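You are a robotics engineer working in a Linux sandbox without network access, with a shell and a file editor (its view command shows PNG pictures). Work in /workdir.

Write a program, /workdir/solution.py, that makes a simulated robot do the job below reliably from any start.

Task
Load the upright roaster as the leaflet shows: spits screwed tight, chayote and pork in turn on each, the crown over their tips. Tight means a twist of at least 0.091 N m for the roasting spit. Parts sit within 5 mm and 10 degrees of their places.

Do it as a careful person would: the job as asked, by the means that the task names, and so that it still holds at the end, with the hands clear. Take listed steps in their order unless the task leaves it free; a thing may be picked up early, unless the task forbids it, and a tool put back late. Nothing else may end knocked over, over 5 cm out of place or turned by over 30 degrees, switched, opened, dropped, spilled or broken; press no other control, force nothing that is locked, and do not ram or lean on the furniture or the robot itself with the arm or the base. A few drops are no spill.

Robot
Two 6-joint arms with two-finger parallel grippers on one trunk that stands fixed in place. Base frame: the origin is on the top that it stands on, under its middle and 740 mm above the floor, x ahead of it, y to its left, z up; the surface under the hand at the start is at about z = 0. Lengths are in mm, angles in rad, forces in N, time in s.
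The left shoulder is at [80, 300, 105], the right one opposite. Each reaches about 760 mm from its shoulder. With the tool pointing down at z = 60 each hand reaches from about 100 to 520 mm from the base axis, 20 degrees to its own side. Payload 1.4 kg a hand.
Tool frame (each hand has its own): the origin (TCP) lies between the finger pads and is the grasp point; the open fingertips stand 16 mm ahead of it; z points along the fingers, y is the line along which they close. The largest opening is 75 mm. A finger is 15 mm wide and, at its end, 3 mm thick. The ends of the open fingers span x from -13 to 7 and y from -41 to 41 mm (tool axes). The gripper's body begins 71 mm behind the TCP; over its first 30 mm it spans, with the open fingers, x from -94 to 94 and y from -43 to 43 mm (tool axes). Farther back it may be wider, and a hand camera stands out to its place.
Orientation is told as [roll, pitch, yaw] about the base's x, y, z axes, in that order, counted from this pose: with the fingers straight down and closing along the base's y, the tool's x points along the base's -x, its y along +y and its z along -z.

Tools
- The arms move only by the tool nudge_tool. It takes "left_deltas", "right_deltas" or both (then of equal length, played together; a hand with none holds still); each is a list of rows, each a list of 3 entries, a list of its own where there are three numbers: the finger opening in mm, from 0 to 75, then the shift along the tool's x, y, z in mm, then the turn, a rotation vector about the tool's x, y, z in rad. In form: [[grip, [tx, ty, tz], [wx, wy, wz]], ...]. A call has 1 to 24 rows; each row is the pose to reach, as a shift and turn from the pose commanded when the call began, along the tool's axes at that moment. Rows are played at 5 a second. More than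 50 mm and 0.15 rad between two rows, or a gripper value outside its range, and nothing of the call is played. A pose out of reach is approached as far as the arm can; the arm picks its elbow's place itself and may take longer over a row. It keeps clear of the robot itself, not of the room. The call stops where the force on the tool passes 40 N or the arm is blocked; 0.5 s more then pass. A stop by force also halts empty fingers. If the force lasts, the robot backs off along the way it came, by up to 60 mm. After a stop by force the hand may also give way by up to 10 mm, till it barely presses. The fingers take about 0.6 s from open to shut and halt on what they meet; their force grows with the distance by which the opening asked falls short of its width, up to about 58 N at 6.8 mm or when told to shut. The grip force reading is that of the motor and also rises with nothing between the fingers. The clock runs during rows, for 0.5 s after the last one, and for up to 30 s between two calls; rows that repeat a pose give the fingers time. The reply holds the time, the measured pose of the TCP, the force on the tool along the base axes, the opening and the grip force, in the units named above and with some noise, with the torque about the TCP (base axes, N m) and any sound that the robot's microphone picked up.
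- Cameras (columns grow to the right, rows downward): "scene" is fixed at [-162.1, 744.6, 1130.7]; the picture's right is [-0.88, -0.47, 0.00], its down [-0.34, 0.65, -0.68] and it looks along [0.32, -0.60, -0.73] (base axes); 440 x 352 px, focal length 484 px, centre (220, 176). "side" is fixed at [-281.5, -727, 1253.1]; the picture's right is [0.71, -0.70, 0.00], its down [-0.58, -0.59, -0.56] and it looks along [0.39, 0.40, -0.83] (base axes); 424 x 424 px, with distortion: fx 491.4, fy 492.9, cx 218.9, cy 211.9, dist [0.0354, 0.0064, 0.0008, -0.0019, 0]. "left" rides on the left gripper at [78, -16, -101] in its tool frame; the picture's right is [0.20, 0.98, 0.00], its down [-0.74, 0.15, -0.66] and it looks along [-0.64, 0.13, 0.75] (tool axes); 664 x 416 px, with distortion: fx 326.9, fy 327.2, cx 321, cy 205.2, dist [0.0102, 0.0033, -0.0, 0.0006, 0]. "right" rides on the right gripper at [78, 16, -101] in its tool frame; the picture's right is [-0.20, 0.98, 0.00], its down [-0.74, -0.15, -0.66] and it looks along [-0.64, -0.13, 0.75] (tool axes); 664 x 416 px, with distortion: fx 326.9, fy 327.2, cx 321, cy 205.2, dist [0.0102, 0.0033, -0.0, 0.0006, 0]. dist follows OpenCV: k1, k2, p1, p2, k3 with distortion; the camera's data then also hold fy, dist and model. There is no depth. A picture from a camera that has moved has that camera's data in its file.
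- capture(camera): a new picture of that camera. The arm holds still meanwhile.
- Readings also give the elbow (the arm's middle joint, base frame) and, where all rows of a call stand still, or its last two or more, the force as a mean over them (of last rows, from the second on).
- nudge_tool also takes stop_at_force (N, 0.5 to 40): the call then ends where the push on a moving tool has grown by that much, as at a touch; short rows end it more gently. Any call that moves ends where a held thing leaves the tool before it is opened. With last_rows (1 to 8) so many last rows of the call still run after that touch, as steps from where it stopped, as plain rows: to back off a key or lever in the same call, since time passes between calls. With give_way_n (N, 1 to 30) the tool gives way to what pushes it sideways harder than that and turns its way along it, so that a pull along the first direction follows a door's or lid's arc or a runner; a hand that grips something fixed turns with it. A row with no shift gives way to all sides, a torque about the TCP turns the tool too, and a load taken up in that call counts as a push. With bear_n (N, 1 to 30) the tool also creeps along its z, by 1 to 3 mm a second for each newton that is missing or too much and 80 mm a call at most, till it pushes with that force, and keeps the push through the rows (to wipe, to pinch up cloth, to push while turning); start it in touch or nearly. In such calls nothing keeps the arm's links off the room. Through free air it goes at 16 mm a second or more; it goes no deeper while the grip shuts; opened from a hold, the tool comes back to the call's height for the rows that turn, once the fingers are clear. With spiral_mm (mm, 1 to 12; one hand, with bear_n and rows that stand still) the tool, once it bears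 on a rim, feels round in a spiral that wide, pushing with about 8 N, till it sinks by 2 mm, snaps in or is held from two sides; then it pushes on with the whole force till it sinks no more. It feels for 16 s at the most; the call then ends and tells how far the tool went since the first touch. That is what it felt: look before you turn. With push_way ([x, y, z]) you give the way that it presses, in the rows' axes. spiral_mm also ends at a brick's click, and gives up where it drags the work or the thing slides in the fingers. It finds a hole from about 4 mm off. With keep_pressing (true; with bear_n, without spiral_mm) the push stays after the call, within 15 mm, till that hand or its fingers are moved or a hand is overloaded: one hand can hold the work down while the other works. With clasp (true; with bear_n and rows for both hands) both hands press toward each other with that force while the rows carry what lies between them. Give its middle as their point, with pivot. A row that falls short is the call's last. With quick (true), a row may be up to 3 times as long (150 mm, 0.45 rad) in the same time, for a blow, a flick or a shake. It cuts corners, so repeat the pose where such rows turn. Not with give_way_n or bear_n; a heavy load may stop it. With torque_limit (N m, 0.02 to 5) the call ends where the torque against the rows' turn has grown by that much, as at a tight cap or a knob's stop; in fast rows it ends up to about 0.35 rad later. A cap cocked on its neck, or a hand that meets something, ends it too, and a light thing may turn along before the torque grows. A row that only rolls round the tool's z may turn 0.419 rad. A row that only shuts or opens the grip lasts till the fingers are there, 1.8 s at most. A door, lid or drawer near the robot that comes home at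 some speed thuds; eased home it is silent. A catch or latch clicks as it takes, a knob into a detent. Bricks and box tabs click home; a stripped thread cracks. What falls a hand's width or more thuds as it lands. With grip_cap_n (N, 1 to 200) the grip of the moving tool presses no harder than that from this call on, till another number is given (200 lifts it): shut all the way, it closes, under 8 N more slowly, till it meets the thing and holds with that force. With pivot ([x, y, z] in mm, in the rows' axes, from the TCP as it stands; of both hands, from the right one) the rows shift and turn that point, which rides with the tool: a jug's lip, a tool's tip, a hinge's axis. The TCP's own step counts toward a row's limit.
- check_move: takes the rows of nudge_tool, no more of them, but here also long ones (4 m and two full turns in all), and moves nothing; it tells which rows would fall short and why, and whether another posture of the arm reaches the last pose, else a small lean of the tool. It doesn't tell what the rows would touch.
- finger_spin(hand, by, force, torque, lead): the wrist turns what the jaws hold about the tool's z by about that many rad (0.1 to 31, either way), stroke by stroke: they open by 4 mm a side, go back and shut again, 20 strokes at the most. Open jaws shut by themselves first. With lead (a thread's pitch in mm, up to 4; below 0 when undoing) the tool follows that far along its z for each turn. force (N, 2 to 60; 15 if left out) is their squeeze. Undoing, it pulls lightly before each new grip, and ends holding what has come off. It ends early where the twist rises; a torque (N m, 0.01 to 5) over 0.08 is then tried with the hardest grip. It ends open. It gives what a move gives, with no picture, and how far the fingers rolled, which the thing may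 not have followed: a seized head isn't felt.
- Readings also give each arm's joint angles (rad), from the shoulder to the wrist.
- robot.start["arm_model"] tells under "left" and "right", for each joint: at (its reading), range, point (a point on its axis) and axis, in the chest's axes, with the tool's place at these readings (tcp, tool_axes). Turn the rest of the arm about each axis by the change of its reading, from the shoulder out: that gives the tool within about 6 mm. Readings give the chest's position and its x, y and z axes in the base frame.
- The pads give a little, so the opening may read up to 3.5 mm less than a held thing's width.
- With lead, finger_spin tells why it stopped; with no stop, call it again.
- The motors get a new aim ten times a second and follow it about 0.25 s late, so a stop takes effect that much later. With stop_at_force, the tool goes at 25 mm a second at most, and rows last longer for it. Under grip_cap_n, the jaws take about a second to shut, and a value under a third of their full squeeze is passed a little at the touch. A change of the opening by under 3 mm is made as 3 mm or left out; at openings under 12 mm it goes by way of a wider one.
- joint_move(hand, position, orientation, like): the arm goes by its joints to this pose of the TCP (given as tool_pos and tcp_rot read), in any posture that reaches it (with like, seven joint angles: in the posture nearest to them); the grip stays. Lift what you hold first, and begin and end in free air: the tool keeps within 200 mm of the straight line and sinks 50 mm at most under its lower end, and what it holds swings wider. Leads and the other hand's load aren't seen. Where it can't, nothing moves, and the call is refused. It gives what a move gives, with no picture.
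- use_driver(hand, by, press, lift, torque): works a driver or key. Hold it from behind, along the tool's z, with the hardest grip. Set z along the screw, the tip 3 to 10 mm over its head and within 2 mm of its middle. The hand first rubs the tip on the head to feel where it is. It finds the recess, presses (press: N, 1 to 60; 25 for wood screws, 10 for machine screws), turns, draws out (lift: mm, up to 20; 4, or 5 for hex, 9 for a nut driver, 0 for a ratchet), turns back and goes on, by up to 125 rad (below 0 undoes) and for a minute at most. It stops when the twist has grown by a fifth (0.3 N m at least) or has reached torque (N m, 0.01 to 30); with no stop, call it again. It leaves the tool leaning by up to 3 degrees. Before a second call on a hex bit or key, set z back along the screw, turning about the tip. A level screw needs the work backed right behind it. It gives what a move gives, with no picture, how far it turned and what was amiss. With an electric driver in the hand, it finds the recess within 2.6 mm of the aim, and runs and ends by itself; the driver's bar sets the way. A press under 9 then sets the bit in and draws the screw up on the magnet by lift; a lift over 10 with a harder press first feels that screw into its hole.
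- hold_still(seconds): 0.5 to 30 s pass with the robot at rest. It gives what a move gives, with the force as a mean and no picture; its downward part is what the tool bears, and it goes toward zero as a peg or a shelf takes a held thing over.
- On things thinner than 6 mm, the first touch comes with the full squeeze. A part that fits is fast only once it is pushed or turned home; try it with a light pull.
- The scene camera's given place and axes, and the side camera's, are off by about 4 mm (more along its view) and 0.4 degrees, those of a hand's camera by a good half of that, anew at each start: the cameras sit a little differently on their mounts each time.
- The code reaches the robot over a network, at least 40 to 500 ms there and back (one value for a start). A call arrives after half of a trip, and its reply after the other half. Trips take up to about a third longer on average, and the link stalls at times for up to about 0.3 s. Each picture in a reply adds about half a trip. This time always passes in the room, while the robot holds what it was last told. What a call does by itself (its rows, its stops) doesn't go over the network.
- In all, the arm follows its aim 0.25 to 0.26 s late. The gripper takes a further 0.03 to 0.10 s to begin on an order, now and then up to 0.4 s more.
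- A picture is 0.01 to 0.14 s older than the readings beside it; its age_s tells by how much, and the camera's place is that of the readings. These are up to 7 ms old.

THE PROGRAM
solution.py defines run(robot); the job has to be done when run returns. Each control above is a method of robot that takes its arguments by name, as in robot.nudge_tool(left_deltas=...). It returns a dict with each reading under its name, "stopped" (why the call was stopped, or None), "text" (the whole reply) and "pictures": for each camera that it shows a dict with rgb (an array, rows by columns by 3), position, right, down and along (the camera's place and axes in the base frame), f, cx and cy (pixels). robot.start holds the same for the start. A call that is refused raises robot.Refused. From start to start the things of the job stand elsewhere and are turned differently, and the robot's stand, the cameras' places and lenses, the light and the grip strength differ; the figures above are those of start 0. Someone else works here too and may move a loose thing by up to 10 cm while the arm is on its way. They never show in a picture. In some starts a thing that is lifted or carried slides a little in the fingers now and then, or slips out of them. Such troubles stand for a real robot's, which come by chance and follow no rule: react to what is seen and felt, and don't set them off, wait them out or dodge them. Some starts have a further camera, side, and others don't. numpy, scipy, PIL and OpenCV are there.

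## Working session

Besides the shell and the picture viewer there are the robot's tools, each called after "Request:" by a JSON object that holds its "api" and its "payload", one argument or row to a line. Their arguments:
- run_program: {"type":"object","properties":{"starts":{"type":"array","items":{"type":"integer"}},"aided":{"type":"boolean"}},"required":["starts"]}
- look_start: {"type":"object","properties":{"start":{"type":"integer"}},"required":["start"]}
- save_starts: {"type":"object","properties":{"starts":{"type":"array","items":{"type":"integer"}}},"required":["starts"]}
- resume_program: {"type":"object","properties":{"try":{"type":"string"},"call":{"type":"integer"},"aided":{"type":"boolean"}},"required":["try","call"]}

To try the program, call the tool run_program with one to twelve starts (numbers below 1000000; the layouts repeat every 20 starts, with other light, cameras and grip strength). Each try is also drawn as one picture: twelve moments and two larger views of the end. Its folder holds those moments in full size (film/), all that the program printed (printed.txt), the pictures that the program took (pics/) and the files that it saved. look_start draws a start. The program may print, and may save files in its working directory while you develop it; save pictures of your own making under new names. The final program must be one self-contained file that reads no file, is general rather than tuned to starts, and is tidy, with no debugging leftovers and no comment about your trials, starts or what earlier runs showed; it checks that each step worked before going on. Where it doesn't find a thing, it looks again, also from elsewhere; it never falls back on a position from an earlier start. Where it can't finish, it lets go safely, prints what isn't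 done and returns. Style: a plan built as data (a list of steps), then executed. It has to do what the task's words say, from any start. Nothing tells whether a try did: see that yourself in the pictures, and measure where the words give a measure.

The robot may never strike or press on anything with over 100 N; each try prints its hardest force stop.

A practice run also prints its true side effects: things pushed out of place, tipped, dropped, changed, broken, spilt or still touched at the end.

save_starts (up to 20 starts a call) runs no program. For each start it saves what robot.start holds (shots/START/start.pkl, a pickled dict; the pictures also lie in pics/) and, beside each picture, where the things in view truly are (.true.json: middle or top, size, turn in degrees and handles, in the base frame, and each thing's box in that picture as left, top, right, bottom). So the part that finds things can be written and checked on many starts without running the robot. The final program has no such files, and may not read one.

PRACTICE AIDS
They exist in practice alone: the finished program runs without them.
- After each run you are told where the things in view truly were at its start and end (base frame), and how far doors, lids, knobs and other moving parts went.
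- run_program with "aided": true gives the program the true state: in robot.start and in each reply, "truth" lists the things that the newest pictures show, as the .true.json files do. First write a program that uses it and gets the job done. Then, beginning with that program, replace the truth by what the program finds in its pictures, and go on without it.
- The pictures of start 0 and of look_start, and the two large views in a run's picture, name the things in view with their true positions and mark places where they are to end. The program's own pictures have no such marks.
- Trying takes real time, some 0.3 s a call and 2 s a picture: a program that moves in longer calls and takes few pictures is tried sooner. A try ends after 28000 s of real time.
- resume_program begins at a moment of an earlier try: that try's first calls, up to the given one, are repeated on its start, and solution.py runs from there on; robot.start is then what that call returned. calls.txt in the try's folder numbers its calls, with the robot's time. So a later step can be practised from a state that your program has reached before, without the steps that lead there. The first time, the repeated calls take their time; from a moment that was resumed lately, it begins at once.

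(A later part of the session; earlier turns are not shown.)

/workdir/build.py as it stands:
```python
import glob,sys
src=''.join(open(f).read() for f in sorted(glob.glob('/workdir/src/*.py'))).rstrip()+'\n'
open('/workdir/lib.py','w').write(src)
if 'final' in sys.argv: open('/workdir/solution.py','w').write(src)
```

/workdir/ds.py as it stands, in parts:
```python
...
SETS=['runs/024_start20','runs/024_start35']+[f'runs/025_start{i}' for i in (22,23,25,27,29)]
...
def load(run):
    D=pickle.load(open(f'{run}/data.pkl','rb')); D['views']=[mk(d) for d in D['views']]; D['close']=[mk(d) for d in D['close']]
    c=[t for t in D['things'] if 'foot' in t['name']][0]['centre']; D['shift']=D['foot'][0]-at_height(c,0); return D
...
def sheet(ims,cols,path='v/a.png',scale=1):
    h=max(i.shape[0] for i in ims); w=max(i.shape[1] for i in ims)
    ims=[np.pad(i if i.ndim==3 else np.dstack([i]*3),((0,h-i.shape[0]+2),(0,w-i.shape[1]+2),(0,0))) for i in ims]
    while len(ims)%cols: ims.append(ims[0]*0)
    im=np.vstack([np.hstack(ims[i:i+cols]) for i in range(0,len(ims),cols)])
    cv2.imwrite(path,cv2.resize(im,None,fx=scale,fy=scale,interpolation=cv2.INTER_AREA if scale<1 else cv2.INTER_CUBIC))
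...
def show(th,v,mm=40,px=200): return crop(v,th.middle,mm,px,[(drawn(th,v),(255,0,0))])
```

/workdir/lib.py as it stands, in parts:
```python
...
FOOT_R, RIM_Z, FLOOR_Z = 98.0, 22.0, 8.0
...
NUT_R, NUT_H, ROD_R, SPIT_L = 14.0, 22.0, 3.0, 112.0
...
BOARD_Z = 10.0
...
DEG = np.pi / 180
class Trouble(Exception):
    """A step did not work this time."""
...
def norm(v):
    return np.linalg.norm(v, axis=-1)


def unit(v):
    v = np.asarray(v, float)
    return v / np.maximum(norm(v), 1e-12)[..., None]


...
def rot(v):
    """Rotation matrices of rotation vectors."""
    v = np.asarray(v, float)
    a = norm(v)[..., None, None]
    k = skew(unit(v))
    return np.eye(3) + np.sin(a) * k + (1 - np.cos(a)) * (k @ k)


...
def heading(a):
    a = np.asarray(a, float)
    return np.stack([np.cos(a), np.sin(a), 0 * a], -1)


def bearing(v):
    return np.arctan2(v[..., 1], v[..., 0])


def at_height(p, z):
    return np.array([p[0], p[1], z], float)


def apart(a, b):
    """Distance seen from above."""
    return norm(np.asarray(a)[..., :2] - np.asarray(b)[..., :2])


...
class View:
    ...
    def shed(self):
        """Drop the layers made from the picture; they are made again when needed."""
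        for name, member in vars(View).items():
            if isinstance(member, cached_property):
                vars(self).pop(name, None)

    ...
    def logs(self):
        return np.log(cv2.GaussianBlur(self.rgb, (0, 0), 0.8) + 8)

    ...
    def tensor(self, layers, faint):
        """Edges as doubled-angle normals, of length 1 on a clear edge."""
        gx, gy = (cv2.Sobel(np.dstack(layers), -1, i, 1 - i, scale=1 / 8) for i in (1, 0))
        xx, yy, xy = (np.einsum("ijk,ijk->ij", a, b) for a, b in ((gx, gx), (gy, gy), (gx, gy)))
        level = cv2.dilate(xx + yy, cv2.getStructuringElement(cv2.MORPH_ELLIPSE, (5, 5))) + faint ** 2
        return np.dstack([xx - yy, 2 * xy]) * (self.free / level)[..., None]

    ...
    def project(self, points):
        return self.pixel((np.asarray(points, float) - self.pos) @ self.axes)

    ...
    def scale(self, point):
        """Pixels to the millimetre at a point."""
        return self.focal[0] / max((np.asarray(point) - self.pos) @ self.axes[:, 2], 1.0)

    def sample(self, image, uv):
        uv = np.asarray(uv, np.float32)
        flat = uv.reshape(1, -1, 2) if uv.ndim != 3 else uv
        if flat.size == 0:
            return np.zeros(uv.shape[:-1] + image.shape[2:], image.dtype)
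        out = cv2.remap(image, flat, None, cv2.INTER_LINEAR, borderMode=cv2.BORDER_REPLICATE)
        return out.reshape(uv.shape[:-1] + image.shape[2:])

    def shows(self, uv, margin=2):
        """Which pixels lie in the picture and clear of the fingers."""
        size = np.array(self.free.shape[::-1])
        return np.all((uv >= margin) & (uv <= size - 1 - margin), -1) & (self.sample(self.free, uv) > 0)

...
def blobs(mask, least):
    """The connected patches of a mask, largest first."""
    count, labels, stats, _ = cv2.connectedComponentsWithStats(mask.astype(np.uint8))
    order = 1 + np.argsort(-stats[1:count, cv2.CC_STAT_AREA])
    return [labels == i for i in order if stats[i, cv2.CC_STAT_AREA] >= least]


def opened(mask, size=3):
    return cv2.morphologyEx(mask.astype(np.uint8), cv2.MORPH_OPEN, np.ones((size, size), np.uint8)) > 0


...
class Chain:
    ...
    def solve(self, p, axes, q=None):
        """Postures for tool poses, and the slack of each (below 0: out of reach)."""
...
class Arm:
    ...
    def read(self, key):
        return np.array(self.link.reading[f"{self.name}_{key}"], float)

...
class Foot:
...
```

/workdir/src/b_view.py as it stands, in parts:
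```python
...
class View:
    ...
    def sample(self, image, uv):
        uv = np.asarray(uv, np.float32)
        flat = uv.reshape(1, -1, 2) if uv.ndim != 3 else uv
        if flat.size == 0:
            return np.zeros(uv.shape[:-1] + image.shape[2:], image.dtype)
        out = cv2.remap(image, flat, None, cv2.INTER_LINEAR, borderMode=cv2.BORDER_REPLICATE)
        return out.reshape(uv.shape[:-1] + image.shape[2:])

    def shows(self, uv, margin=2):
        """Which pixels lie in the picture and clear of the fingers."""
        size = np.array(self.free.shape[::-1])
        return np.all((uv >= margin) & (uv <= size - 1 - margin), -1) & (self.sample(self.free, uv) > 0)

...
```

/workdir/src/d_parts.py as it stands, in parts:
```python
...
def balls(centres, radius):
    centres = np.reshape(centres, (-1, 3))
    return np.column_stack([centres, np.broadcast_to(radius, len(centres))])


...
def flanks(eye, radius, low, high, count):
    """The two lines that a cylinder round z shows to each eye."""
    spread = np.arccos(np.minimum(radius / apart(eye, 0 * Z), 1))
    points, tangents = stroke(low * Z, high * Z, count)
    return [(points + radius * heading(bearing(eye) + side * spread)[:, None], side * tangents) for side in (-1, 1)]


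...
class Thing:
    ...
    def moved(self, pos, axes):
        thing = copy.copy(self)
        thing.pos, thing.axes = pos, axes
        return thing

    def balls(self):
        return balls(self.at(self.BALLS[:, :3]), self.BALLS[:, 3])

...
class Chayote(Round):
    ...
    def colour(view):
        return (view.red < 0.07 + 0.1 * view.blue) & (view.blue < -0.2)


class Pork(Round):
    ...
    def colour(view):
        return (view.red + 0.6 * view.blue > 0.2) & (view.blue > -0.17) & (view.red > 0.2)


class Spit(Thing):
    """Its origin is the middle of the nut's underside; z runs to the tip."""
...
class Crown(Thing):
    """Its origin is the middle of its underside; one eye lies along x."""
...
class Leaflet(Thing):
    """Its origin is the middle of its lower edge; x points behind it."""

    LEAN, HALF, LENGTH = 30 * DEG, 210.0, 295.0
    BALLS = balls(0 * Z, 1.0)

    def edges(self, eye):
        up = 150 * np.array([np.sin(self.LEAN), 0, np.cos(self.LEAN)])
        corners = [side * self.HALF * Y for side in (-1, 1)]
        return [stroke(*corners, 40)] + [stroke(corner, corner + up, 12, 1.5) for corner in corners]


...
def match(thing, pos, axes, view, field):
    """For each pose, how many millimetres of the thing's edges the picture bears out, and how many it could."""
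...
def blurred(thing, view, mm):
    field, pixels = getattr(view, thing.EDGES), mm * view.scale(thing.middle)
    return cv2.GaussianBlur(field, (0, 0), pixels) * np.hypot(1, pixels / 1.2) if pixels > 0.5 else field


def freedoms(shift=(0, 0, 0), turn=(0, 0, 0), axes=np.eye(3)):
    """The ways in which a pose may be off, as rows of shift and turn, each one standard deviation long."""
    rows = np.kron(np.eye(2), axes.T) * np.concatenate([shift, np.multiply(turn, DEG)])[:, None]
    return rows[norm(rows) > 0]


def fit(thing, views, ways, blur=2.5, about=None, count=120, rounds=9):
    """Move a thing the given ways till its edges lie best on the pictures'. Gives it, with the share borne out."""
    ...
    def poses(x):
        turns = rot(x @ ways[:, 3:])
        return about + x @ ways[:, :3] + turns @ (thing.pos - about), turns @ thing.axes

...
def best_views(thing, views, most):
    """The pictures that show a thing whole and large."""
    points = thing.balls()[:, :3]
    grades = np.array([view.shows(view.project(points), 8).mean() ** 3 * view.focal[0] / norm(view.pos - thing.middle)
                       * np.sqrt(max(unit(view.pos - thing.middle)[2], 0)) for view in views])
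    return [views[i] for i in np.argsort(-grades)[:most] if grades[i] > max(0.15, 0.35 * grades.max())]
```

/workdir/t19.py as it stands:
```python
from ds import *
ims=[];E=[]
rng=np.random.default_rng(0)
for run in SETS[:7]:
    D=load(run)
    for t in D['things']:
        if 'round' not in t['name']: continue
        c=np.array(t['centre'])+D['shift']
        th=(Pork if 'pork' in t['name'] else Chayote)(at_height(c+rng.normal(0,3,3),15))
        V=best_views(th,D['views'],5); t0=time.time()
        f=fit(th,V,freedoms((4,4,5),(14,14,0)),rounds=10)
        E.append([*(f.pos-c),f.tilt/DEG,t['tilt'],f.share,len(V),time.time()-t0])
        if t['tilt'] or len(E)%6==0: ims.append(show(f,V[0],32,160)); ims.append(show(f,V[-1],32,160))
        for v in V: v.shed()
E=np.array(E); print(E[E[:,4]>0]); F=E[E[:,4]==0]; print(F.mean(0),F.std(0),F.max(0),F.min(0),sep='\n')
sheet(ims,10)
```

View /workdir/v/a.png

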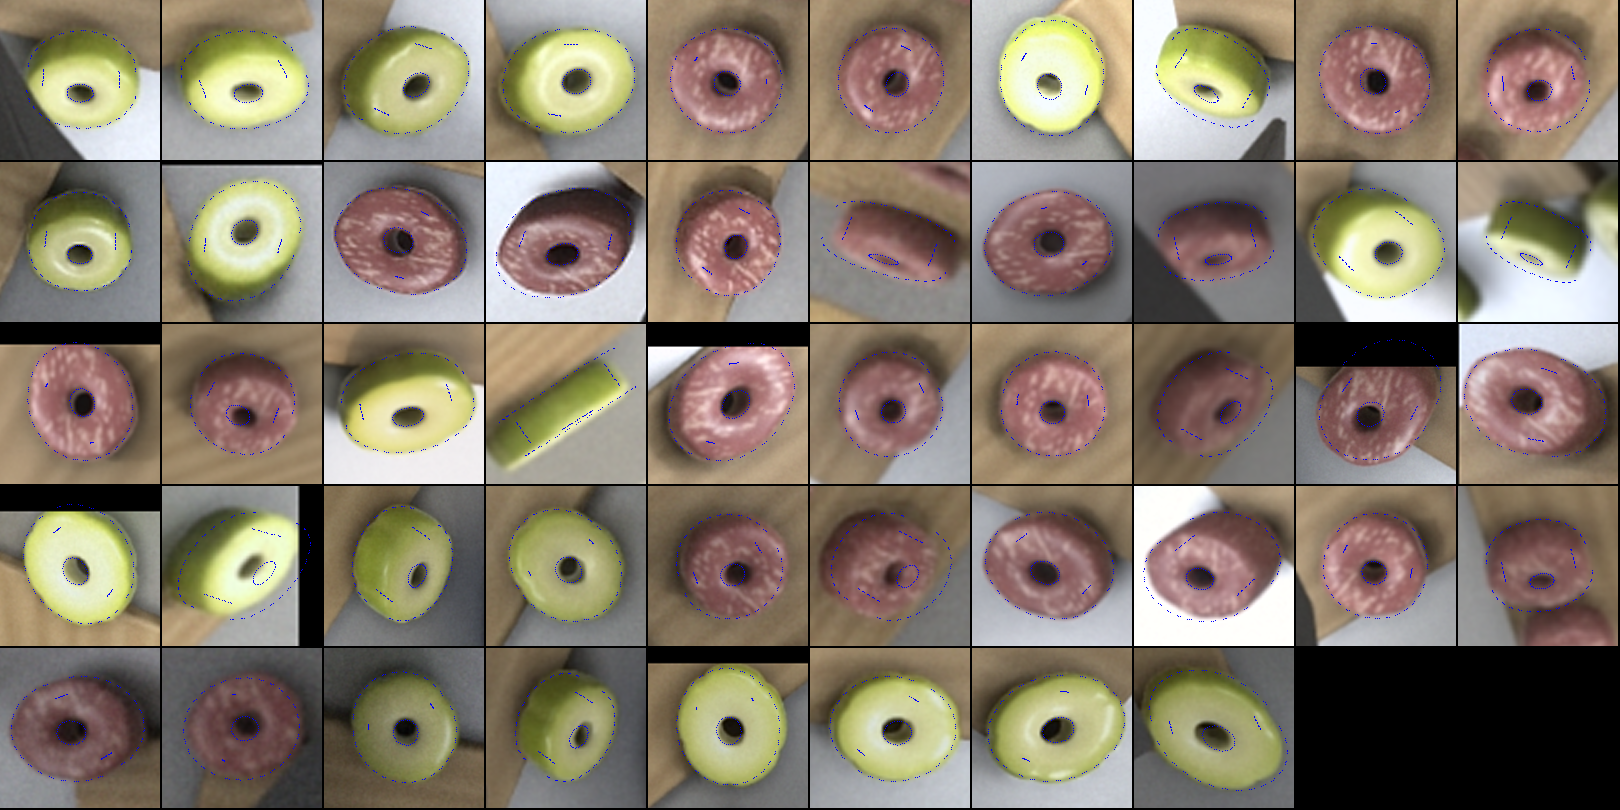

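```bash
cd /workdir; sed -i 's/\[:, None\], side \* tangents) for side/[:, None], -side * tangents) for side/' src/d_parts.py; python3 build.py; python3 t19.py | tail -18
cat > t20.py <<'E'
from ds import *
def top_view(views,cells,layer):
    total,weight=0,np.full(cells.shape[:2],1e-4)
    for v in views:
        uv,d=v.project(cells),cells-v.pos
        w=v.shows(uv)*np.minimum(np.maximum(-d[...,2],0)*v.focal[0]/norm(d)**2,1.2)**3
        total=total+w[...,None]*v.sample(np.float32(np.dstack(layer(v))),uv); weight+=w; v.shed()
    return total/weight[...,None]
ims=[]
def lay(v):
    wood=(v.blue<-.25)&(np.abs(v.red+.47*v.blue)<.12)
    return [wood,Chayote.colour(v),Pork.colour(v),cv2.dilate(norm(v.all_edges),np.ones((2,2))),norm(v.tensor([v.logs.mean(2)],.06))]
for run in SETS[:7]:
    D=load(run); c=D['foot'][0]; t0=time.time()
    G=np.moveaxis(np.mgrid[80:640:3,c[1]-600:c[1]+600:3,20:21][...,0],0,-1).astype(float)
    M=top_view(D['views'],G,lay); print(time.time()-t0)
    k=cv2.getStructuringElement(cv2.MORPH_ELLIPSE,(9,9)).astype(np.float32); k/=k.sum()
    for im in (M[...,:3]*255,M[...,3]*400,cv2.filter2D(M[...,3],-1,k)*500,cv2.filter2D(M[...,4],-1,k)*700): ims.append(np.clip(im,0,255).astype(np.uint8)[::-1,::-1])
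sheet(ims,4)
E
python3 t20.py
```

```text
[[ 2.99  4.5   1.7  19.7  22.    0.49  4.    0.27]
 [ 1.9   4.36 -0.53 15.8  18.    0.65  3.    0.19]
 [ 0.32  1.63  1.34 18.33 24.    0.5   5.    0.33]
 [-2.61 -0.73 -1.88 16.39 15.    0.5   5.    0.39]
 [-0.4   1.1   0.16 19.74 20.    0.57  5.    0.34]
 [ 0.35  3.84 -2.03 20.86 21.    0.64  2.    0.24]
 [-0.8   3.4   1.75 15.13 17.    0.55  5.    0.39]
 [ 0.09  0.85  1.65 20.33 23.    0.62  5.    0.32]
 [ 0.43 -4.39 -0.64 16.76 18.    0.52  4.    0.27]
 [-1.76 -1.49 -0.89 19.1  27.    0.43  5.    0.3 ]
 [-0.75 -0.06  0.94 20.55 24.    0.54  5.    0.32]]
[-0.87 -0.86  0.16  3.21  0.    0.52  4.42  0.36]
[1.74 2.77 1.77 2.25 0.   0.08 0.92 0.13]
[3.14 4.44 5.82 9.79 0.   0.66 5.   0.75]
[-6.11 -6.91 -3.28  0.2   0.    0.    2.    0.13]Traceback (most recent call last):
  File "/workdir/t20.py", line 16, in <module>
    M=top_view(D['views'],G,lay); print(time.time()-t0)
  File "/workdir/t20.py", line 7, in top_view
    total=total+w[...,None]*v.sample(np.float32(np.dstack(layer(v))),uv); weight+=w; v.shed()
                                                          ~~~~~^^^
  File "/workdir/t20.py", line 12, in lay
    return [wood,Chayote.colour(v),Pork.colour(v),cv2.dilate(norm(v.all_edges),np.ones((2,2))),norm(v.tensor([v.logs.mean(2)],.06))]
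                                                                                                    ~~~~~~~~^^^^^^^^^^^^^^^^^^^^^^
  File "/workdir/lib.py", line 147, in tensor
    xx, yy, xy = (np.einsum("ijk,ijk->ij", a, b) for a, b in ((gx, gx), (gy, gy), (gx, gy)))
    ^^^^^^^^^^
  File "/workdir/lib.py", line 147, in <genexpr>
    xx, yy, xy = (np.einsum("ijk,ijk->ij", a, b) for a, b in ((gx, gx), (gy, gy), (gx, gy)))
                  ~~~~~~~~~^^^^^^^^^^^^^^^^^^^^^
    return c_einsum(*operands, **kwargs)
ValueError: einstein sum subscripts string contains too many subscripts for operand 0
```

```bash
cd /workdir; sed -i 's/v.tensor(\[v.logs.mean(2)\],.06)/v.tensor([v.logs.mean(2),0*v.red],.06)/' t20.py; python3 t20.py && echo ok
```

```text
2.567051649093628
2.3724868297576904
2.387208938598633
2.736462354660034
2.7345120906829834
2.8053741455078125
2.8673768043518066
ok
```

View /workdir/v/a.png

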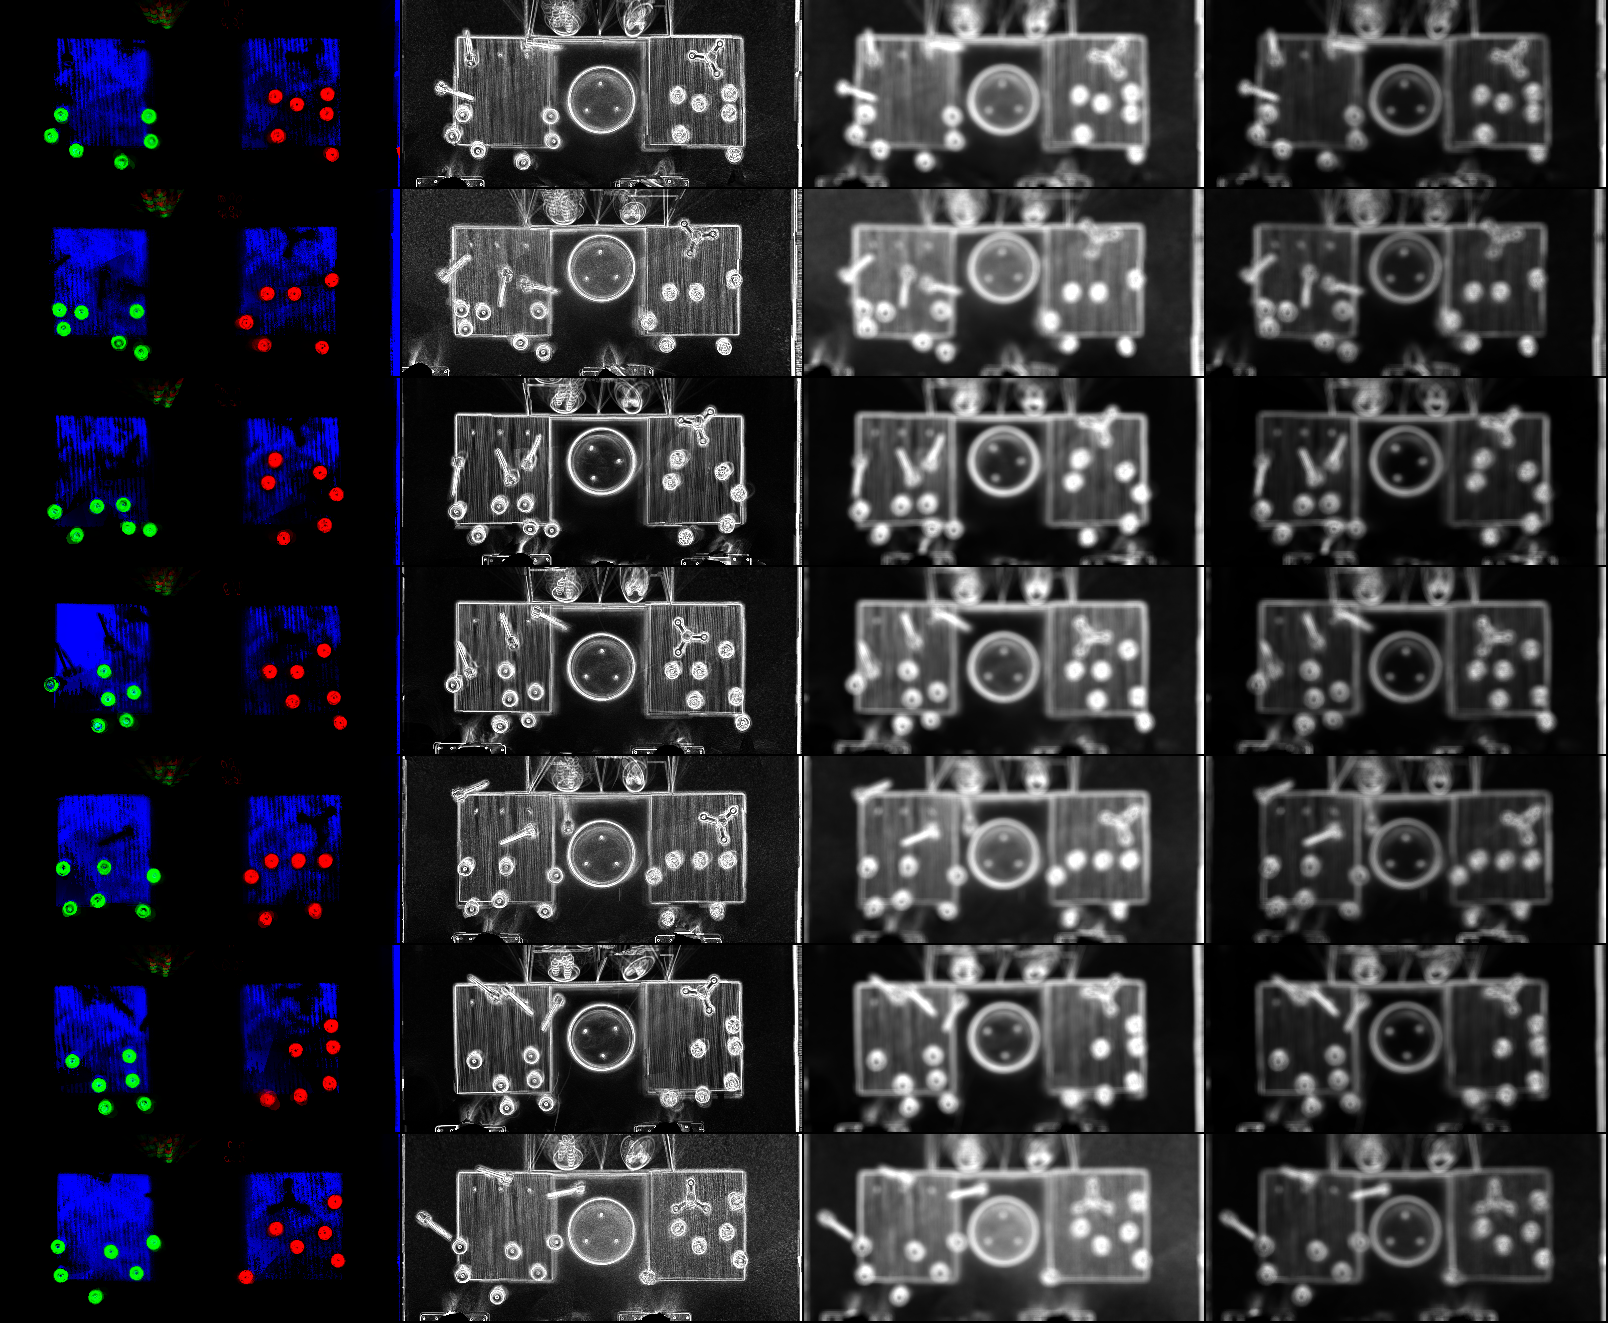

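```bash
cd /workdir; cat > src/d_stock.py <<'E'
# ---------------------------------------------------------------- what lies on the table
CELL = 3.0


def grid(low, high, z, step=CELL):
    return np.moveaxis(np.mgrid[low[0]:high[0]:step, low[1]:high[1]:step, z:z + 1][..., 0], 0, -1).astype(float)


def sharpness(view, points):
    """Pixels to the millimetre that a picture gives to level ground at some points."""
    d = points - view.pos
    return view.shows(view.project(points)) * np.minimum(np.maximum(-d[..., 2], 0) * view.focal[0] / norm(d) ** 2, 1.2)


def from_above(views, cells, layers):
    """The mean of some picture layers at cells of the table, and how well each cell was seen."""
    total, weight = 0, np.full(cells.shape[:-1], 1e-4)
    for view in views:
        w = sharpness(view, cells) ** 3
        total = total + w[..., None] * view.sample(np.float32(np.dstack(layers(view) + [view.free])), view.project(cells))
        weight += w
        view.shed()
    return np.moveaxis(total[..., :-1] / weight[..., None], -1, 0), weight ** (1 / 3)


def disc_mean(image, radius):
    disc = np.float32(cv2.getStructuringElement(cv2.MORPH_ELLIPSE, (2 * round(radius / CELL) + 1,) * 2))
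    return cv2.filter2D(np.float32(image), -1, disc / disc.sum(), borderType=cv2.BORDER_CONSTANT)


def peaks(points, scores, distance, most):
    """Indices of the best scores, none close to a better one."""
    scores, found = np.array(scores, float), []
    while len(found) < most and len(scores) and scores.max() > 0:
        found.append(np.argmax(scores))
        scores[norm(points - points[found[-1]]) < distance] = 0
    return found


class Ground:
    """The height of the table, its two boards and the dish."""

    def __init__(self, foot, views):
        self.foot, self.boards = foot, []
        cells = grid(foot.centre - [300, 520, 0], foot.centre + [260, 520, 0], BOARD_Z)
        (wood,), _ = from_above(views, cells, lambda v: [(v.blue < -0.17) & (v.red > 0.07) & (v.red + v.blue < 0.04)])
        for patch in blobs(opened(wood > 0.6, 5), 4000)[:2]:
            middle, size, angle = cv2.minAreaRect(np.float32(cells[patch][:, :2]))
            self.boards.append((at_height(middle, 0), rot(angle * DEG * Z), np.array(size) / 2 + 1))
        if len(self.boards) < 2:
            raise Trouble("the two boards don't show")

    def off_boards(self, points):
        """How far points lie outside the boards; below 0 on them."""
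        return np.min([(np.abs((points - middle) @ axes)[..., :2] - half).max(-1) for middle, axes, half in self.boards], 0)

    def height(self, points, slack=0.0):
        r = apart(points, self.foot.centre)
        return np.select([r < FOOT_R - 14 - slack, r < FOOT_R + slack, self.off_boards(points) < slack], [FLOOR_Z, RIM_Z, BOARD_Z], 0.0)

    def laid_spits(self, nuts, yaws):
        """Poses in which spits would rest, with their nuts at some places."""
        nuts = nuts * [1, 1, 0] + (self.height(nuts, 5.0) + NUT_R)[:, None] * Z
        s = np.arange(40.0, 101.0, 12.0)
        under = self.height(nuts[:, None] + s[:, None] * heading(yaws)[:, None])
        slope = ((under + ROD_R - nuts[:, 2:]) / s).max(1)
        axes = rot(yaws[:, None] * Z) @ rot((np.pi / 2 - np.arctan(slope))[:, None] * Y)
        return nuts - axes[..., 2] * NUT_H / 2, axes


def scan(thing, pos, axes, views):
    """The share of a thing's edges that the pictures bear out, for each of many rough poses."""
    middles = pos + axes @ thing.BALLS[:, :3].mean(0)
    grades = np.array([sharpness(view, middles) ** 2 for view in views])
    grades *= (grades >= np.sort(grades, 0)[-min(4, len(views))]) & (grades > 0.3 * grades.max(0))
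    found, could = np.zeros(len(pos)), np.zeros(len(pos))
    for view, grade in zip(views, grades):
        chosen = np.nonzero(grade)[0]
        if len(chosen):
            field = blurred(thing.moved(np.median(pos[chosen], 0), np.eye(3)), view, 2.5)
            for part in np.array_split(chosen, 1 + len(chosen) // 2000):
                a, b = match(thing, pos[part], axes[part], view, field)
                found[part] += grade[part] * a
                could[part] += grade[part] * (b + 60)
            view.shed()
    return found / np.maximum(could, 1e-9)


def refit(thing, views, ways, most=5):
    views = best_views(thing, views, most)
    if not views:
        thing.share = 0.0
        return thing
    thing = fit(thing, views, ways)
    for view in views:
        view.shed()
    return thing


def take_stock(views, cells, ground, wanted):
    """Find things among some cells of the table; wanted tells how many there can be of each kind."""
    (green, red, busy), seen = from_above(views, cells, lambda v: [Chayote.colour(v), Pork.colour(v), norm(v.all_edges)])
    usable = (seen > 0.3) & ~ground.barred(cells)
    found = []
    for kind, colour in ((Chayote, green), (Pork, red)):
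        fill = disc_mean(colour, 19)[usable]
        for i in peaks(cells[usable], fill - 0.3, 30, wanted[kind] + 2):
            found.append(refit(kind(at_height(cells[usable][i], 15)), views, freedoms((4, 4, 5), (14, 14, 0))))
    for thing in found:
        usable &= apart(cells, thing.pos) > 27
    places, busy = cells[::2, ::2][usable[::2, ::2]], disc_mean(busy, 14)[::2, ::2][usable[::2, ::2]]
    places = places[np.argsort(-busy)[:max(len(places) // 12, 150)]]
    if wanted[Crown] and len(places):
        pos, yaws = np.repeat(places, 15, 0), np.tile(np.arange(15) * 8 * DEG, len(places))
        pos[:, 2], axes = ground.height(pos), rot(yaws[:, None] * Z)
        for i in peaks(pos, scan(Crown(0 * Z), pos, axes, views), 30, 3):
            found.append(refit(Crown(pos[i], axes[i]), views, freedoms((3, 3, 3), (2, 2, 4))))
    if wanted[Spit] and len(places):
        pos, axes = ground.laid_spits(np.repeat(places, 72, 0), np.tile(np.arange(72) * 5 * DEG, len(places)))
        pos = np.concatenate([pos, places * [1, 1, 0] + ground.height(places)[:, None] * Z])
        axes = np.concatenate([axes, np.tile(np.eye(3), (len(places), 1, 1))])
        for i in peaks(np.hstack([pos, 40 * axes[..., 2]]), scan(Spit(0 * Z), pos, axes, views), 25, 6 + 3 * wanted[Spit]):
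            found.append(refit(Spit(pos[i], axes[i]), views, freedoms((3, 3, 4), (3, 3, 0), axes[i])))
    return found
E
python3 - <<'E'
s=open('/workdir/src/d_stock.py').read()
s=s.replace('''            raise Trouble("the two boards don't show")
''','''            raise Trouble("the two boards don't show")
        far = max(middle[0] + np.abs(axes[0, :2]) @ half for middle, axes, half in self.boards)
        self.leaflet = refit(Leaflet([far + 3, foot.centre[1], 1]), views, freedoms((6, 15, 0), (0, 0, 1)), 8)

    def barred(self, points):
        """Where no loose thing can lie: under the leaflet or at the robot's feet."""
        x, y, _ = np.moveaxis((points - self.leaflet.pos) @ self.leaflet.axes, -1, 0)
        return (x > -5) & (np.abs(y) < Leaflet.HALF) | (points[..., 0] < 115)
''')
open('/workdir/src/d_stock.py','w').write(s)
s=open('/workdir/src/d_parts.py').read()
s=s.replace("    BALLS = balls(0 * Z, 1.0)\n","    BALLS = balls(np.outer(np.linspace(-HALF, HALF, 9), Y), 1.0)\n")
open('/workdir/src/d_parts.py','w').write(s)
E
cat > t21.py <<'E'
from ds import *
ims=[];ims2=[]
for run in SETS[:7]:
    D=load(run); foot=Foot(*D['foot']); t0=time.time()
    G=Ground(foot,D['views']); t1=time.time()
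    print(run,[(m[:2]-foot.centre[:2],round(bearing(a[:,0])/DEG,1),2*h) for m,a,h in G.boards],G.leaflet.pos-foot.centre[1]*Y,round(bearing(G.leaflet.axes[:,0])/DEG,1),round(G.leaflet.share,2))
    cells=grid([100,foot.centre[1]-570],[620,foot.centre[1]+600],20)
    F=take_stock(D['views'],cells,G,{Chayote:6,Pork:6,Spit:3,Crown:1})
    print('  t %.1f %.1f'%(t1-t0,time.time()-t1),{k.__name__:[round(float(f.share),2) for f in F if type(f) is k] for k in (Chayote,Pork,Crown,Spit)})
    pickle.dump((G,F),open(f'{run}/stock.pkl','wb'))
    for k,n in ((Crown,1),(Spit,5)):
        for f in sorted([f for f in F if type(f) is k],key=lambda f:-f.share)[:n]:
            ims.append(show(f,best_views(f,D['views'],1)[0],75,230)); cv2.putText(ims[-1],'%.2f'%f.share,(2,14),0,.5,(0,0,255))
    ims.append(show(G.leaflet,best_views(G.leaflet,D['views'],1)[0],260,230))
sheet(ims,7)
E
python3 build.py; python3 t21.py
```

```text
runs/024_start20 [(array([ 29.08, 293.95]), np.float64(89.2), array([283.43, 329.26])), (array([  28.5, -280. ]), np.float64(90.0), array([290., 329.]))] [540.21  -1.12   1.  ] -0.0 0.37Traceback (most recent call last):
  File "/workdir/t21.py", line 8, in <module>
    F=take_stock(D['views'],cells,G,{Chayote:6,Pork:6,Spit:3,Crown:1})
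  File "/workdir/lib.py", line 993, in take_stock
    for i in peaks(np.hstack([pos, 40 * axes[..., 2]]), scan(Spit(0 * Z), pos, axes, views), 25, 6 + 3 * wanted[Spit]):
                                                        ~~~~^^^^^^^^^^^^^^^^^^^^^^^^^^^^^^^
  File "/workdir/lib.py", line 945, in scan
    grades = np.array([sharpness(view, middles) ** 2 for view in views])
                       ~~~~~~~~~^^^^^^^^^^^^^^^
  File "/workdir/lib.py", line 876, in sharpness
    return view.shows(view.project(points)) * np.minimum(np.maximum(-d[..., 2], 0) * view.focal[0] / norm(d) ** 2, 1.2)
           ~~~~~~~~~~^^^^^^^^^^^^^^^^^^^^^^
  File "/workdir/lib.py", line 200, in shows
    return np.all((uv >= margin) & (uv <= size - 1 - margin), -1) & (self.sample(self.free, uv) > 0)
                                                                     ~~~~~~~~~~~^^^^^^^^^^^^^^^
  File "/workdir/lib.py", line 194, in sample
    out = cv2.remap(image, flat, None, cv2.INTER_LINEAR, borderMode=cv2.BORDER_REPLICATE)
cv2.error: OpenCV(4.12.0) /io/opencv/modules/imgproc/src/imgwarp.cpp:1713: error: (-215:Assertion failed) dst.cols < SHRT_MAX && dst.rows < SHRT_MAX && src.cols < SHRT_MAX && src.rows < SHRT_MAX in function 'remap'
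```

```bash
cd /workdir; python3 - <<'E'
s=open('src/b_view.py').read()
i=s.index("        uv = np.asarray(uv, np.float32)\n"); j=s.index("    def shows")
s=s[:i]+'''        flat = np.asarray(uv, np.float32).reshape(-1, 2)
        rows = np.pad(flat, ((0, 256 - len(flat) % 256), (0, 0))).reshape(-1, 256, 2)
        out = cv2.remap(image, rows, None, cv2.INTER_LINEAR, borderMode=cv2.BORDER_REPLICATE)
        return out.reshape((-1,) + image.shape[2:])[:len(flat)].reshape(np.shape(uv)[:-1] + image.shape[2:])

'''+s[j:]
open('src/b_view.py','w').write(s)
E
python3 build.py; python3 t21.py | sed 's/np.float64//g; s/array//g'
```

```text
runs/024_start20 [(([ 29.08, 293.95]), (89.2), ([283.43, 329.26])), (([  28.5, -280. ]), (90.0), ([290., 329.]))] [540.21  -1.12   1.  ] -0.0 0.37
  t 1.2 22.2 {'Chayote': [0.65, 0.46, 0.47, 0.51, 0.5, 0.5], 'Pork': [0.5, 0.5, 0.46, 0.46, 0.41, 0.4], 'Crown': [0.35, 0.09, 0.09], 'Spit': [0.23, 0.4, 0.33, 0.18, 0.28, 0.36, 0.42, 0.33, 0.27, 0.34, 0.21, 0.23, 0.25, 0.25, 0.23]}
runs/024_start35 [(([ -34.5, -272.5]), (90.0), ([281., 329.])), (([-37.5, 300.5]), (90.0), ([281., 329.]))] [536.17  11.72   1.  ] -0.6 0.27
  t 1.1 19.6 {'Chayote': [0.48, 0.51, 0.51, 0.47, 0.61, 0.5], 'Pork': [0.64, 0.51, 0.5, 0.5, 0.56, 0.5, 0.11], 'Crown': [0.36, 0.08, 0.11], 'Spit': [0.41, 0.43, 0.28, 0.22, 0.23, 0.19, 0.22, 0.22, 0.29, 0.38, 0.25, 0.23, 0.18, 0.32, 0.18]}
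runs/025_start22 [(([-21. , 294.5]), (90.0), ([281., 332.])), (([ -24. , -278.5]), (0.0), ([332., 281.]))] [539.9   -0.87   1.  ] 0.0 0.31
  t 1.0 21.6 {'Chayote': [0.57, 0.53, 0.55, 0.41, 0.48, 0.62], 'Pork': [0.51, 0.6, 0.53, 0.55, 0.5, 0.53], 'Crown': [0.33, 0.12, 0.02], 'Spit': [0.19, 0.45, 0.27, 0.32, 0.47, 0.3, 0.18, 0.6, 0.28, 0.32, 0.17, 0.26, 0.25, 0.18, 0.2]}
runs/025_start23 [(([ 30., 293.]), (0.0), ([332., 284.])), (([  28.5, -283. ]), (90.0), ([284., 329.]))] [538.94   1.31   1.  ] 0.1 0.37
  t 1.6 20.2 {'Chayote': [0.57, 0.56, 0.51, 0.61, 0.59, 0.64], 'Pork': [0.56, 0.45, 0.5, 0.6, 0.53, 0.54], 'Crown': [0.4, 0.09, 0.12], 'Spit': [0.49, 0.42, 0.26, 0.28, 0.25, 0.24, 0.26, 0.45, 0.23, 0.19, 0.27, 0.31, 0.24, 0.29, 0.25]}
runs/025_start25 [(([ 19.5, 288.5]), (90.0), ([281., 329.])), (([  21. , -287.5]), (0.0), ([332., 281.]))] [535.27  -2.49   1.  ] -0.8 0.34
  t 1.0 21.1 {'Chayote': [0.61, 0.57, 0.6, 0.55, 0.57, 0.61], 'Pork': [0.46, 0.52, 0.51, 0.48, 0.4, 0.6], 'Crown': [0.37, 0.09, 0.14], 'Spit': [0.47, 0.28, 0.28, 0.24, 0.32, 0.29, 0.35, 0.34, 0.21, 0.23, 0.29, 0.26, 0.21, 0.22, 0.17]}
runs/025_start27 [(([ -1.5, 296. ]), (90.0), ([284., 329.])), (([   5.55, -278.17]), (1.0), ([330.27, 281.33]))] [536.06  16.54   1.  ] 0.9 0.36
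  t 1.0 21.9 {'Chayote': [0.58, 0.6, 0.59, 0.54, 0.61, 0.66], 'Pork': [0.53, 0.53, 0.53, 0.53, 0.52, 0.55, 0.22], 'Crown': [0.38, 0.11, 0.08], 'Spit': [0.21, 0.46, 0.25, 0.26, 0.34, 0.43, 0.23, 0.3, 0.44, 0.22, 0.26, 0.18, 0.17, 0.21, 0.36]}
runs/025_start29 [(([ 19.5, 287. ]), (0.0), ([329., 284.])), (([  19.5, -287.5]), (0.0), ([329., 287.]))] [535.27  -0.69   1.  ] -0.2 0.28
  t 1.0 22.5 {'Chayote': [0.54, 0.58, 0.58, 0.55, 0.63, 0.51], 'Pork': [0.47, 0.47, 0.39, 0.48, 0.43, 0.53], 'Crown': [0.33, 0.13, 0.12], 'Spit': [0.41, 0.21, 0.32, 0.42, 0.35, 0.29, 0.22, 0.31, 0.25, 0.22, 0.21, 0.18, 0.25, 0.17, 0.22]}
```

View /workdir/v/a.png

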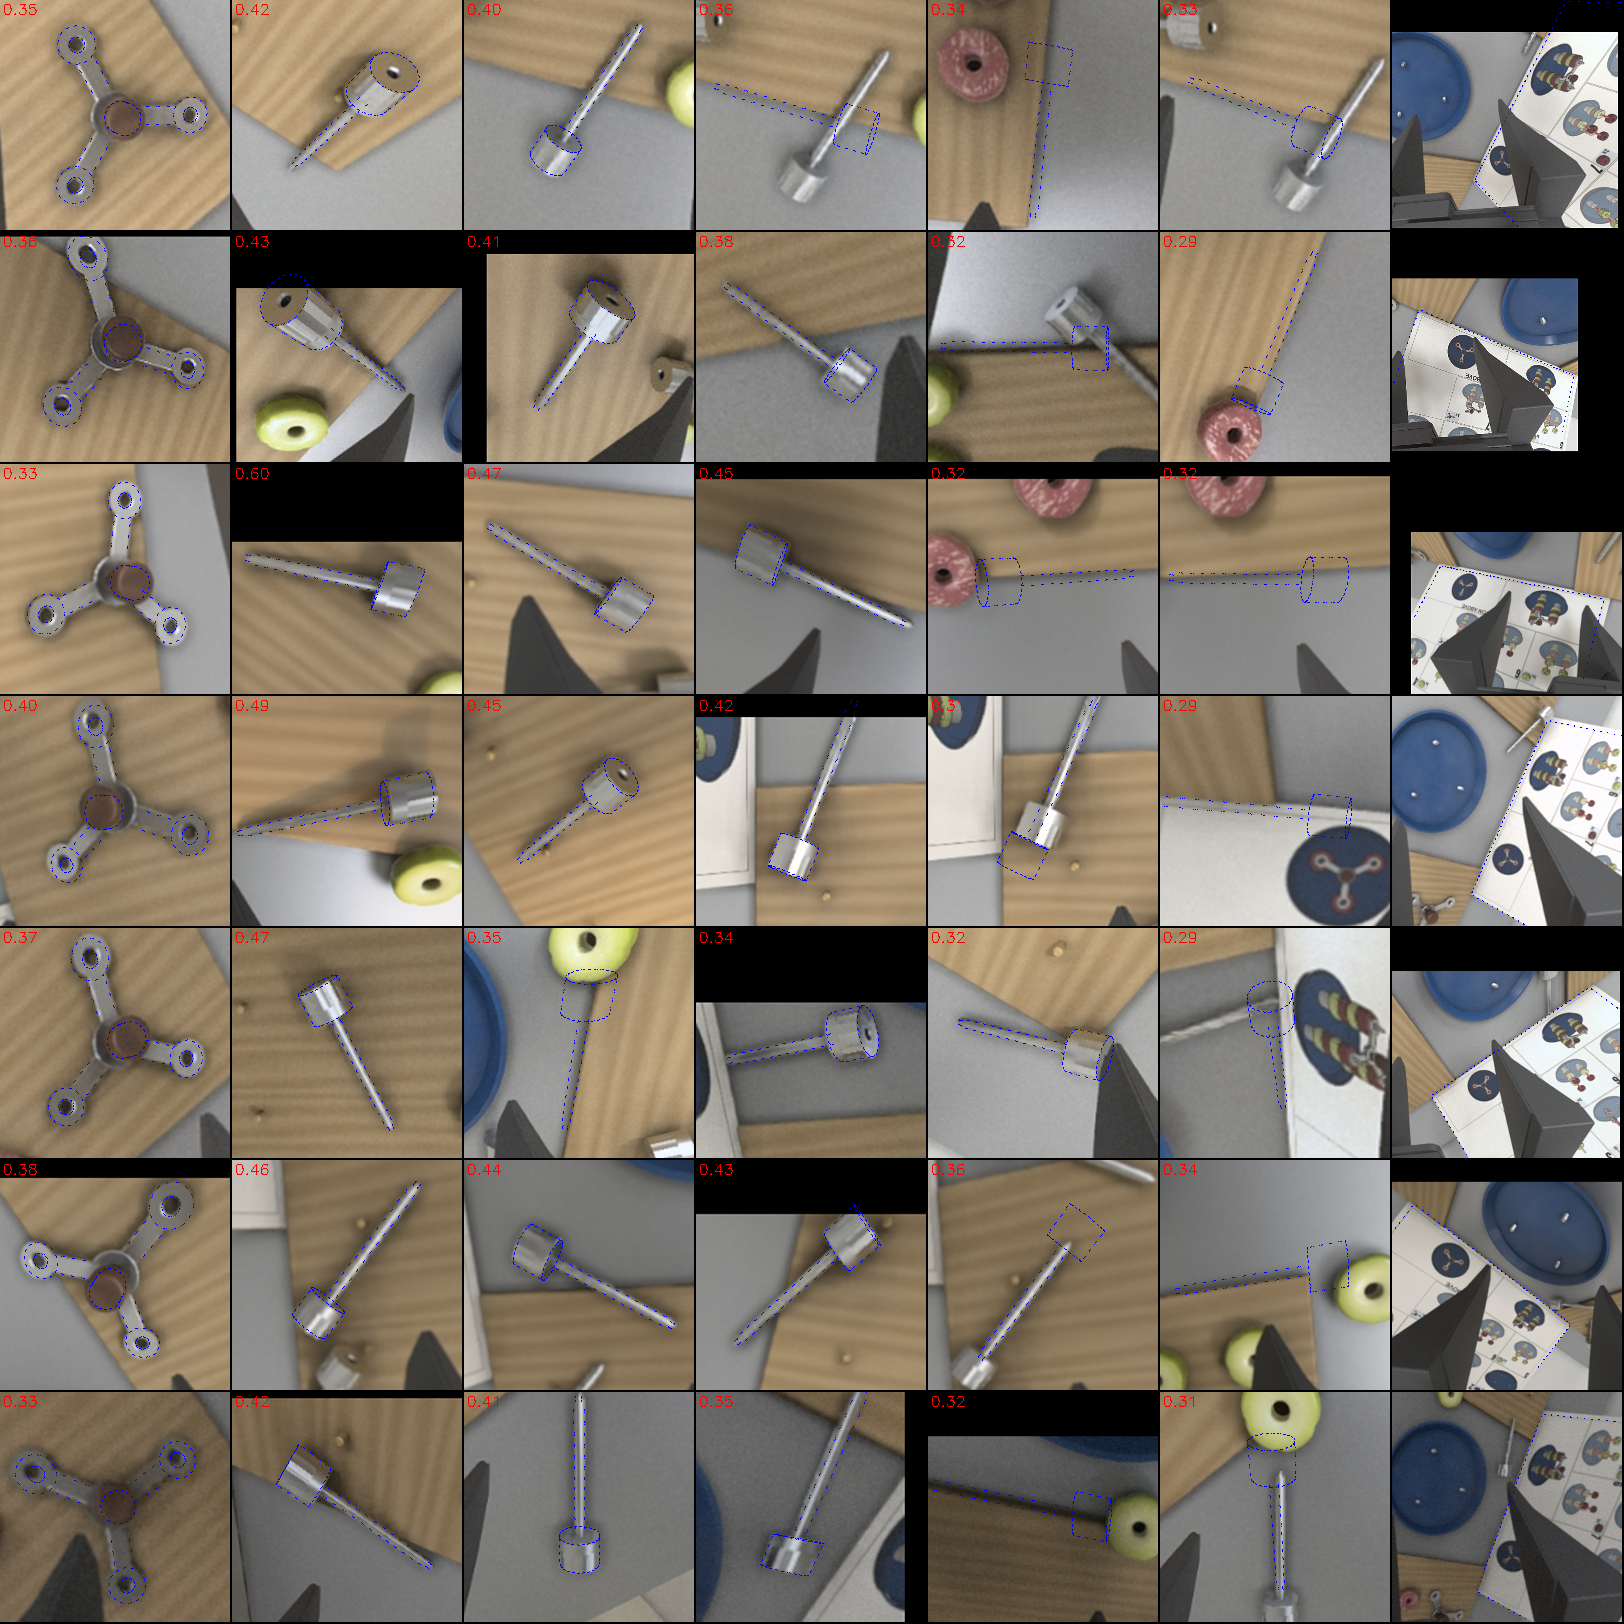

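```bash
cd /workdir; cat > t22.py <<'E'
from ds import *
S=[]
for run in SETS[:7]:
    D=load(run); G,F=pickle.load(open(f'{run}/stock.pkl','rb'))
    c=max([f for f in F if type(f) is Crown],key=lambda f:f.share)
    t=[t for t in D['things'] if 'crown' in t['name']][0]
    print(c.pos-D['shift'],t['centre'],t['yaw'],bearing(c.axes[:,0])/DEG,c.tilt/DEG)
    for v in best_views(c,D['close']+D['views'],4):
        if v.scale(c.pos)>1.3: S.append([c.moved(at_height(c.pos,10),rot(bearing(c.axes[:,0])*Z)),v])
print(len(S))
def total():
    return np.mean([(lambda a,b:a[0]/b[0])(*match(c,c.pos[None],c.axes[None],v,blurred(c,v,.5))) for c,v in S])
for it in range(3):
    for s in S: s[0]=fit(s[0],[s[1]],freedoms((2,2,2 if it else 0),(.5,.5,2)),1.5)
    print(total(),np.mean([c.pos[2] for c,v in S]))
    for k in ('z','r','h','w','k0','k1','kr','R'):
        x0=Crown.P[k]; r=[]
        for d in np.arange(-2,2.1,.25): Crown.P[k]=x0+d; r.append((total(),x0+d))
        Crown.P[k]=max(r)[1]
    print({k:float(v) for k,v in Crown.P.items()})
sheet([show(c,v,70,380) for c,v in S[:15:2]],4)
E
python3 t22.py
```

```text
[ 464.56 -475.39   11.78] [474.0, -480.0, 25.0] -126.0 83.17915428229286 2.657245241489553
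[ 492.96 -541.62   12.27] [496.0, -552.0, 25.0] -170.0 40.05386618207667 0.5884961796365245
[ 503.01 -243.82    9.24] [509.0, -249.0, 25.0] -135.0 75.42291318486075 2.6355569568692063
[ 426.5  -354.34   11.06] [438.0, -346.0, 25.0] -59.0 30.3632890318627 0.36328066369497963
[ 441.45 -402.56    9.92] [443.0, -387.0, 25.0] -18.0 72.29760993280439 2.1264264909572503
[ 495.43 -406.96   10.21] [492.0, -394.0, 25.0] -10.0 80.82940994656968 0.7937339337026003
[ 440.92 -414.2     9.91] [452.0, -410.0, 25.0] -90.0 0.18936117976986877 1.9410627273514331
13
0.3359915554720055 10.000278639473022
{'z': 3.5, 'r': 12.5, 'h': 4.5, 'w': 6.25, 'k0': 16.0, 'k1': 32.0, 'kr': 12.0, 'R': 53.5, 'hub': 14.0, 'hz': 5.0}
0.5304535156560457 9.693989998362593
{'z': 3.5, 'r': 12.5, 'h': 4.5, 'w': 6.25, 'k0': 14.0, 'k1': 30.25, 'kr': 12.5, 'R': 53.5, 'hub': 14.0, 'hz': 5.0}
0.5625378342833286 9.564110866274182
{'z': 3.5, 'r': 12.5, 'h': 4.5, 'w': 6.25, 'k0': 14.5, 'k1': 29.5, 'kr': 12.5, 'R': 53.5, 'hub': 14.0, 'hz': 5.0}
```

```bash
cd /workdir; cat > t23.py <<'E'
from ds import *
Crown.P.update(z=3.5,r=12,h=4.5,w=6,k0=14,k1=30,kr=12,R=52)
for run in SETS[:7]:
    D=load(run); G,F=pickle.load(open(f'{run}/stock.pkl','rb'))
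    c=max([f for f in F if type(f) is Crown],key=lambda f:f.share)
    V=best_views(c,D['close']+D['views'],6); A=[];B=[];out=[]
    for v in V:
        f=fit(c,[v],freedoms((3,3,5),(1,1,2)),2,count=200,rounds=12)
        d=unit(f.pos-v.pos); A.append(np.eye(3)-np.outer(d,d)); B.append(A[-1]@v.pos); out.append((f,v))
    p=np.linalg.solve(sum(A),sum(B))
    print(run,'tri',p,' single z',np.array([f.pos[2] for f,v in out]),'ratio',np.array([norm(p-v.pos)/norm(f.pos-v.pos) for f,v in out])*100,np.array([f.share for f,v in out]))
E
python3 t23.py
```

```text
runs/024_start20 tri [ 465.88 -477.22   10.13]  single z [16.07 15.94 15.07 14.72  9.25  9.76] ratio [102.83 101.69 101.45 102.   100.02 100.11] [0.52 0.52 0.54 0.55 0.46 0.39]
runs/024_start35 tri [ 496.92 -539.61   12.87]  single z [14.02 12.48 13.55 12.69] ratio [100.36 100.04 100.17 100.01] [0.51 0.52 0.53 0.48]
runs/025_start22 tri [ 505.78 -245.37    5.91]  single z [14.17 14.54 13.83 11.83 12.02] ratio [105.02 104.25 102.46 101.88 102.03] [0.55 0.58 0.55 0.53 0.56]
runs/025_start23 tri [ 429.67 -353.47    9.85]  single z [15.48 15.65 14.92 14.22 13.93  9.81] ratio [102.65 101.78 101.48 101.16 102.43 100.19] [0.57 0.56 0.55 0.59 0.54 0.48]
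runs/025_start25 tri [ 441.83 -401.91   10.01]  single z [16.13 16.43 16.45 14.97  9.6   8.25] ratio [101.78 103.29 102.81 101.43  99.98  99.87] [0.54 0.58 0.55 0.48 0.52 0.44]
runs/025_start27 tri [ 493.25 -407.46   13.4 ]  single z [15.47 14.97 14.02 15.27 11.33] ratio [101.12 100.55 100.18 100.61  99.08] [0.53 0.58 0.59 0.54 0.52]
runs/025_start29 tri [ 443.5  -412.56    9.13]  single z [12.9  13.46 11.75 14.58 14.2 ] ratio [102.24 101.27 100.95 102.26 102.07] [0.56 0.51 0.53 0.58 0.55]
```

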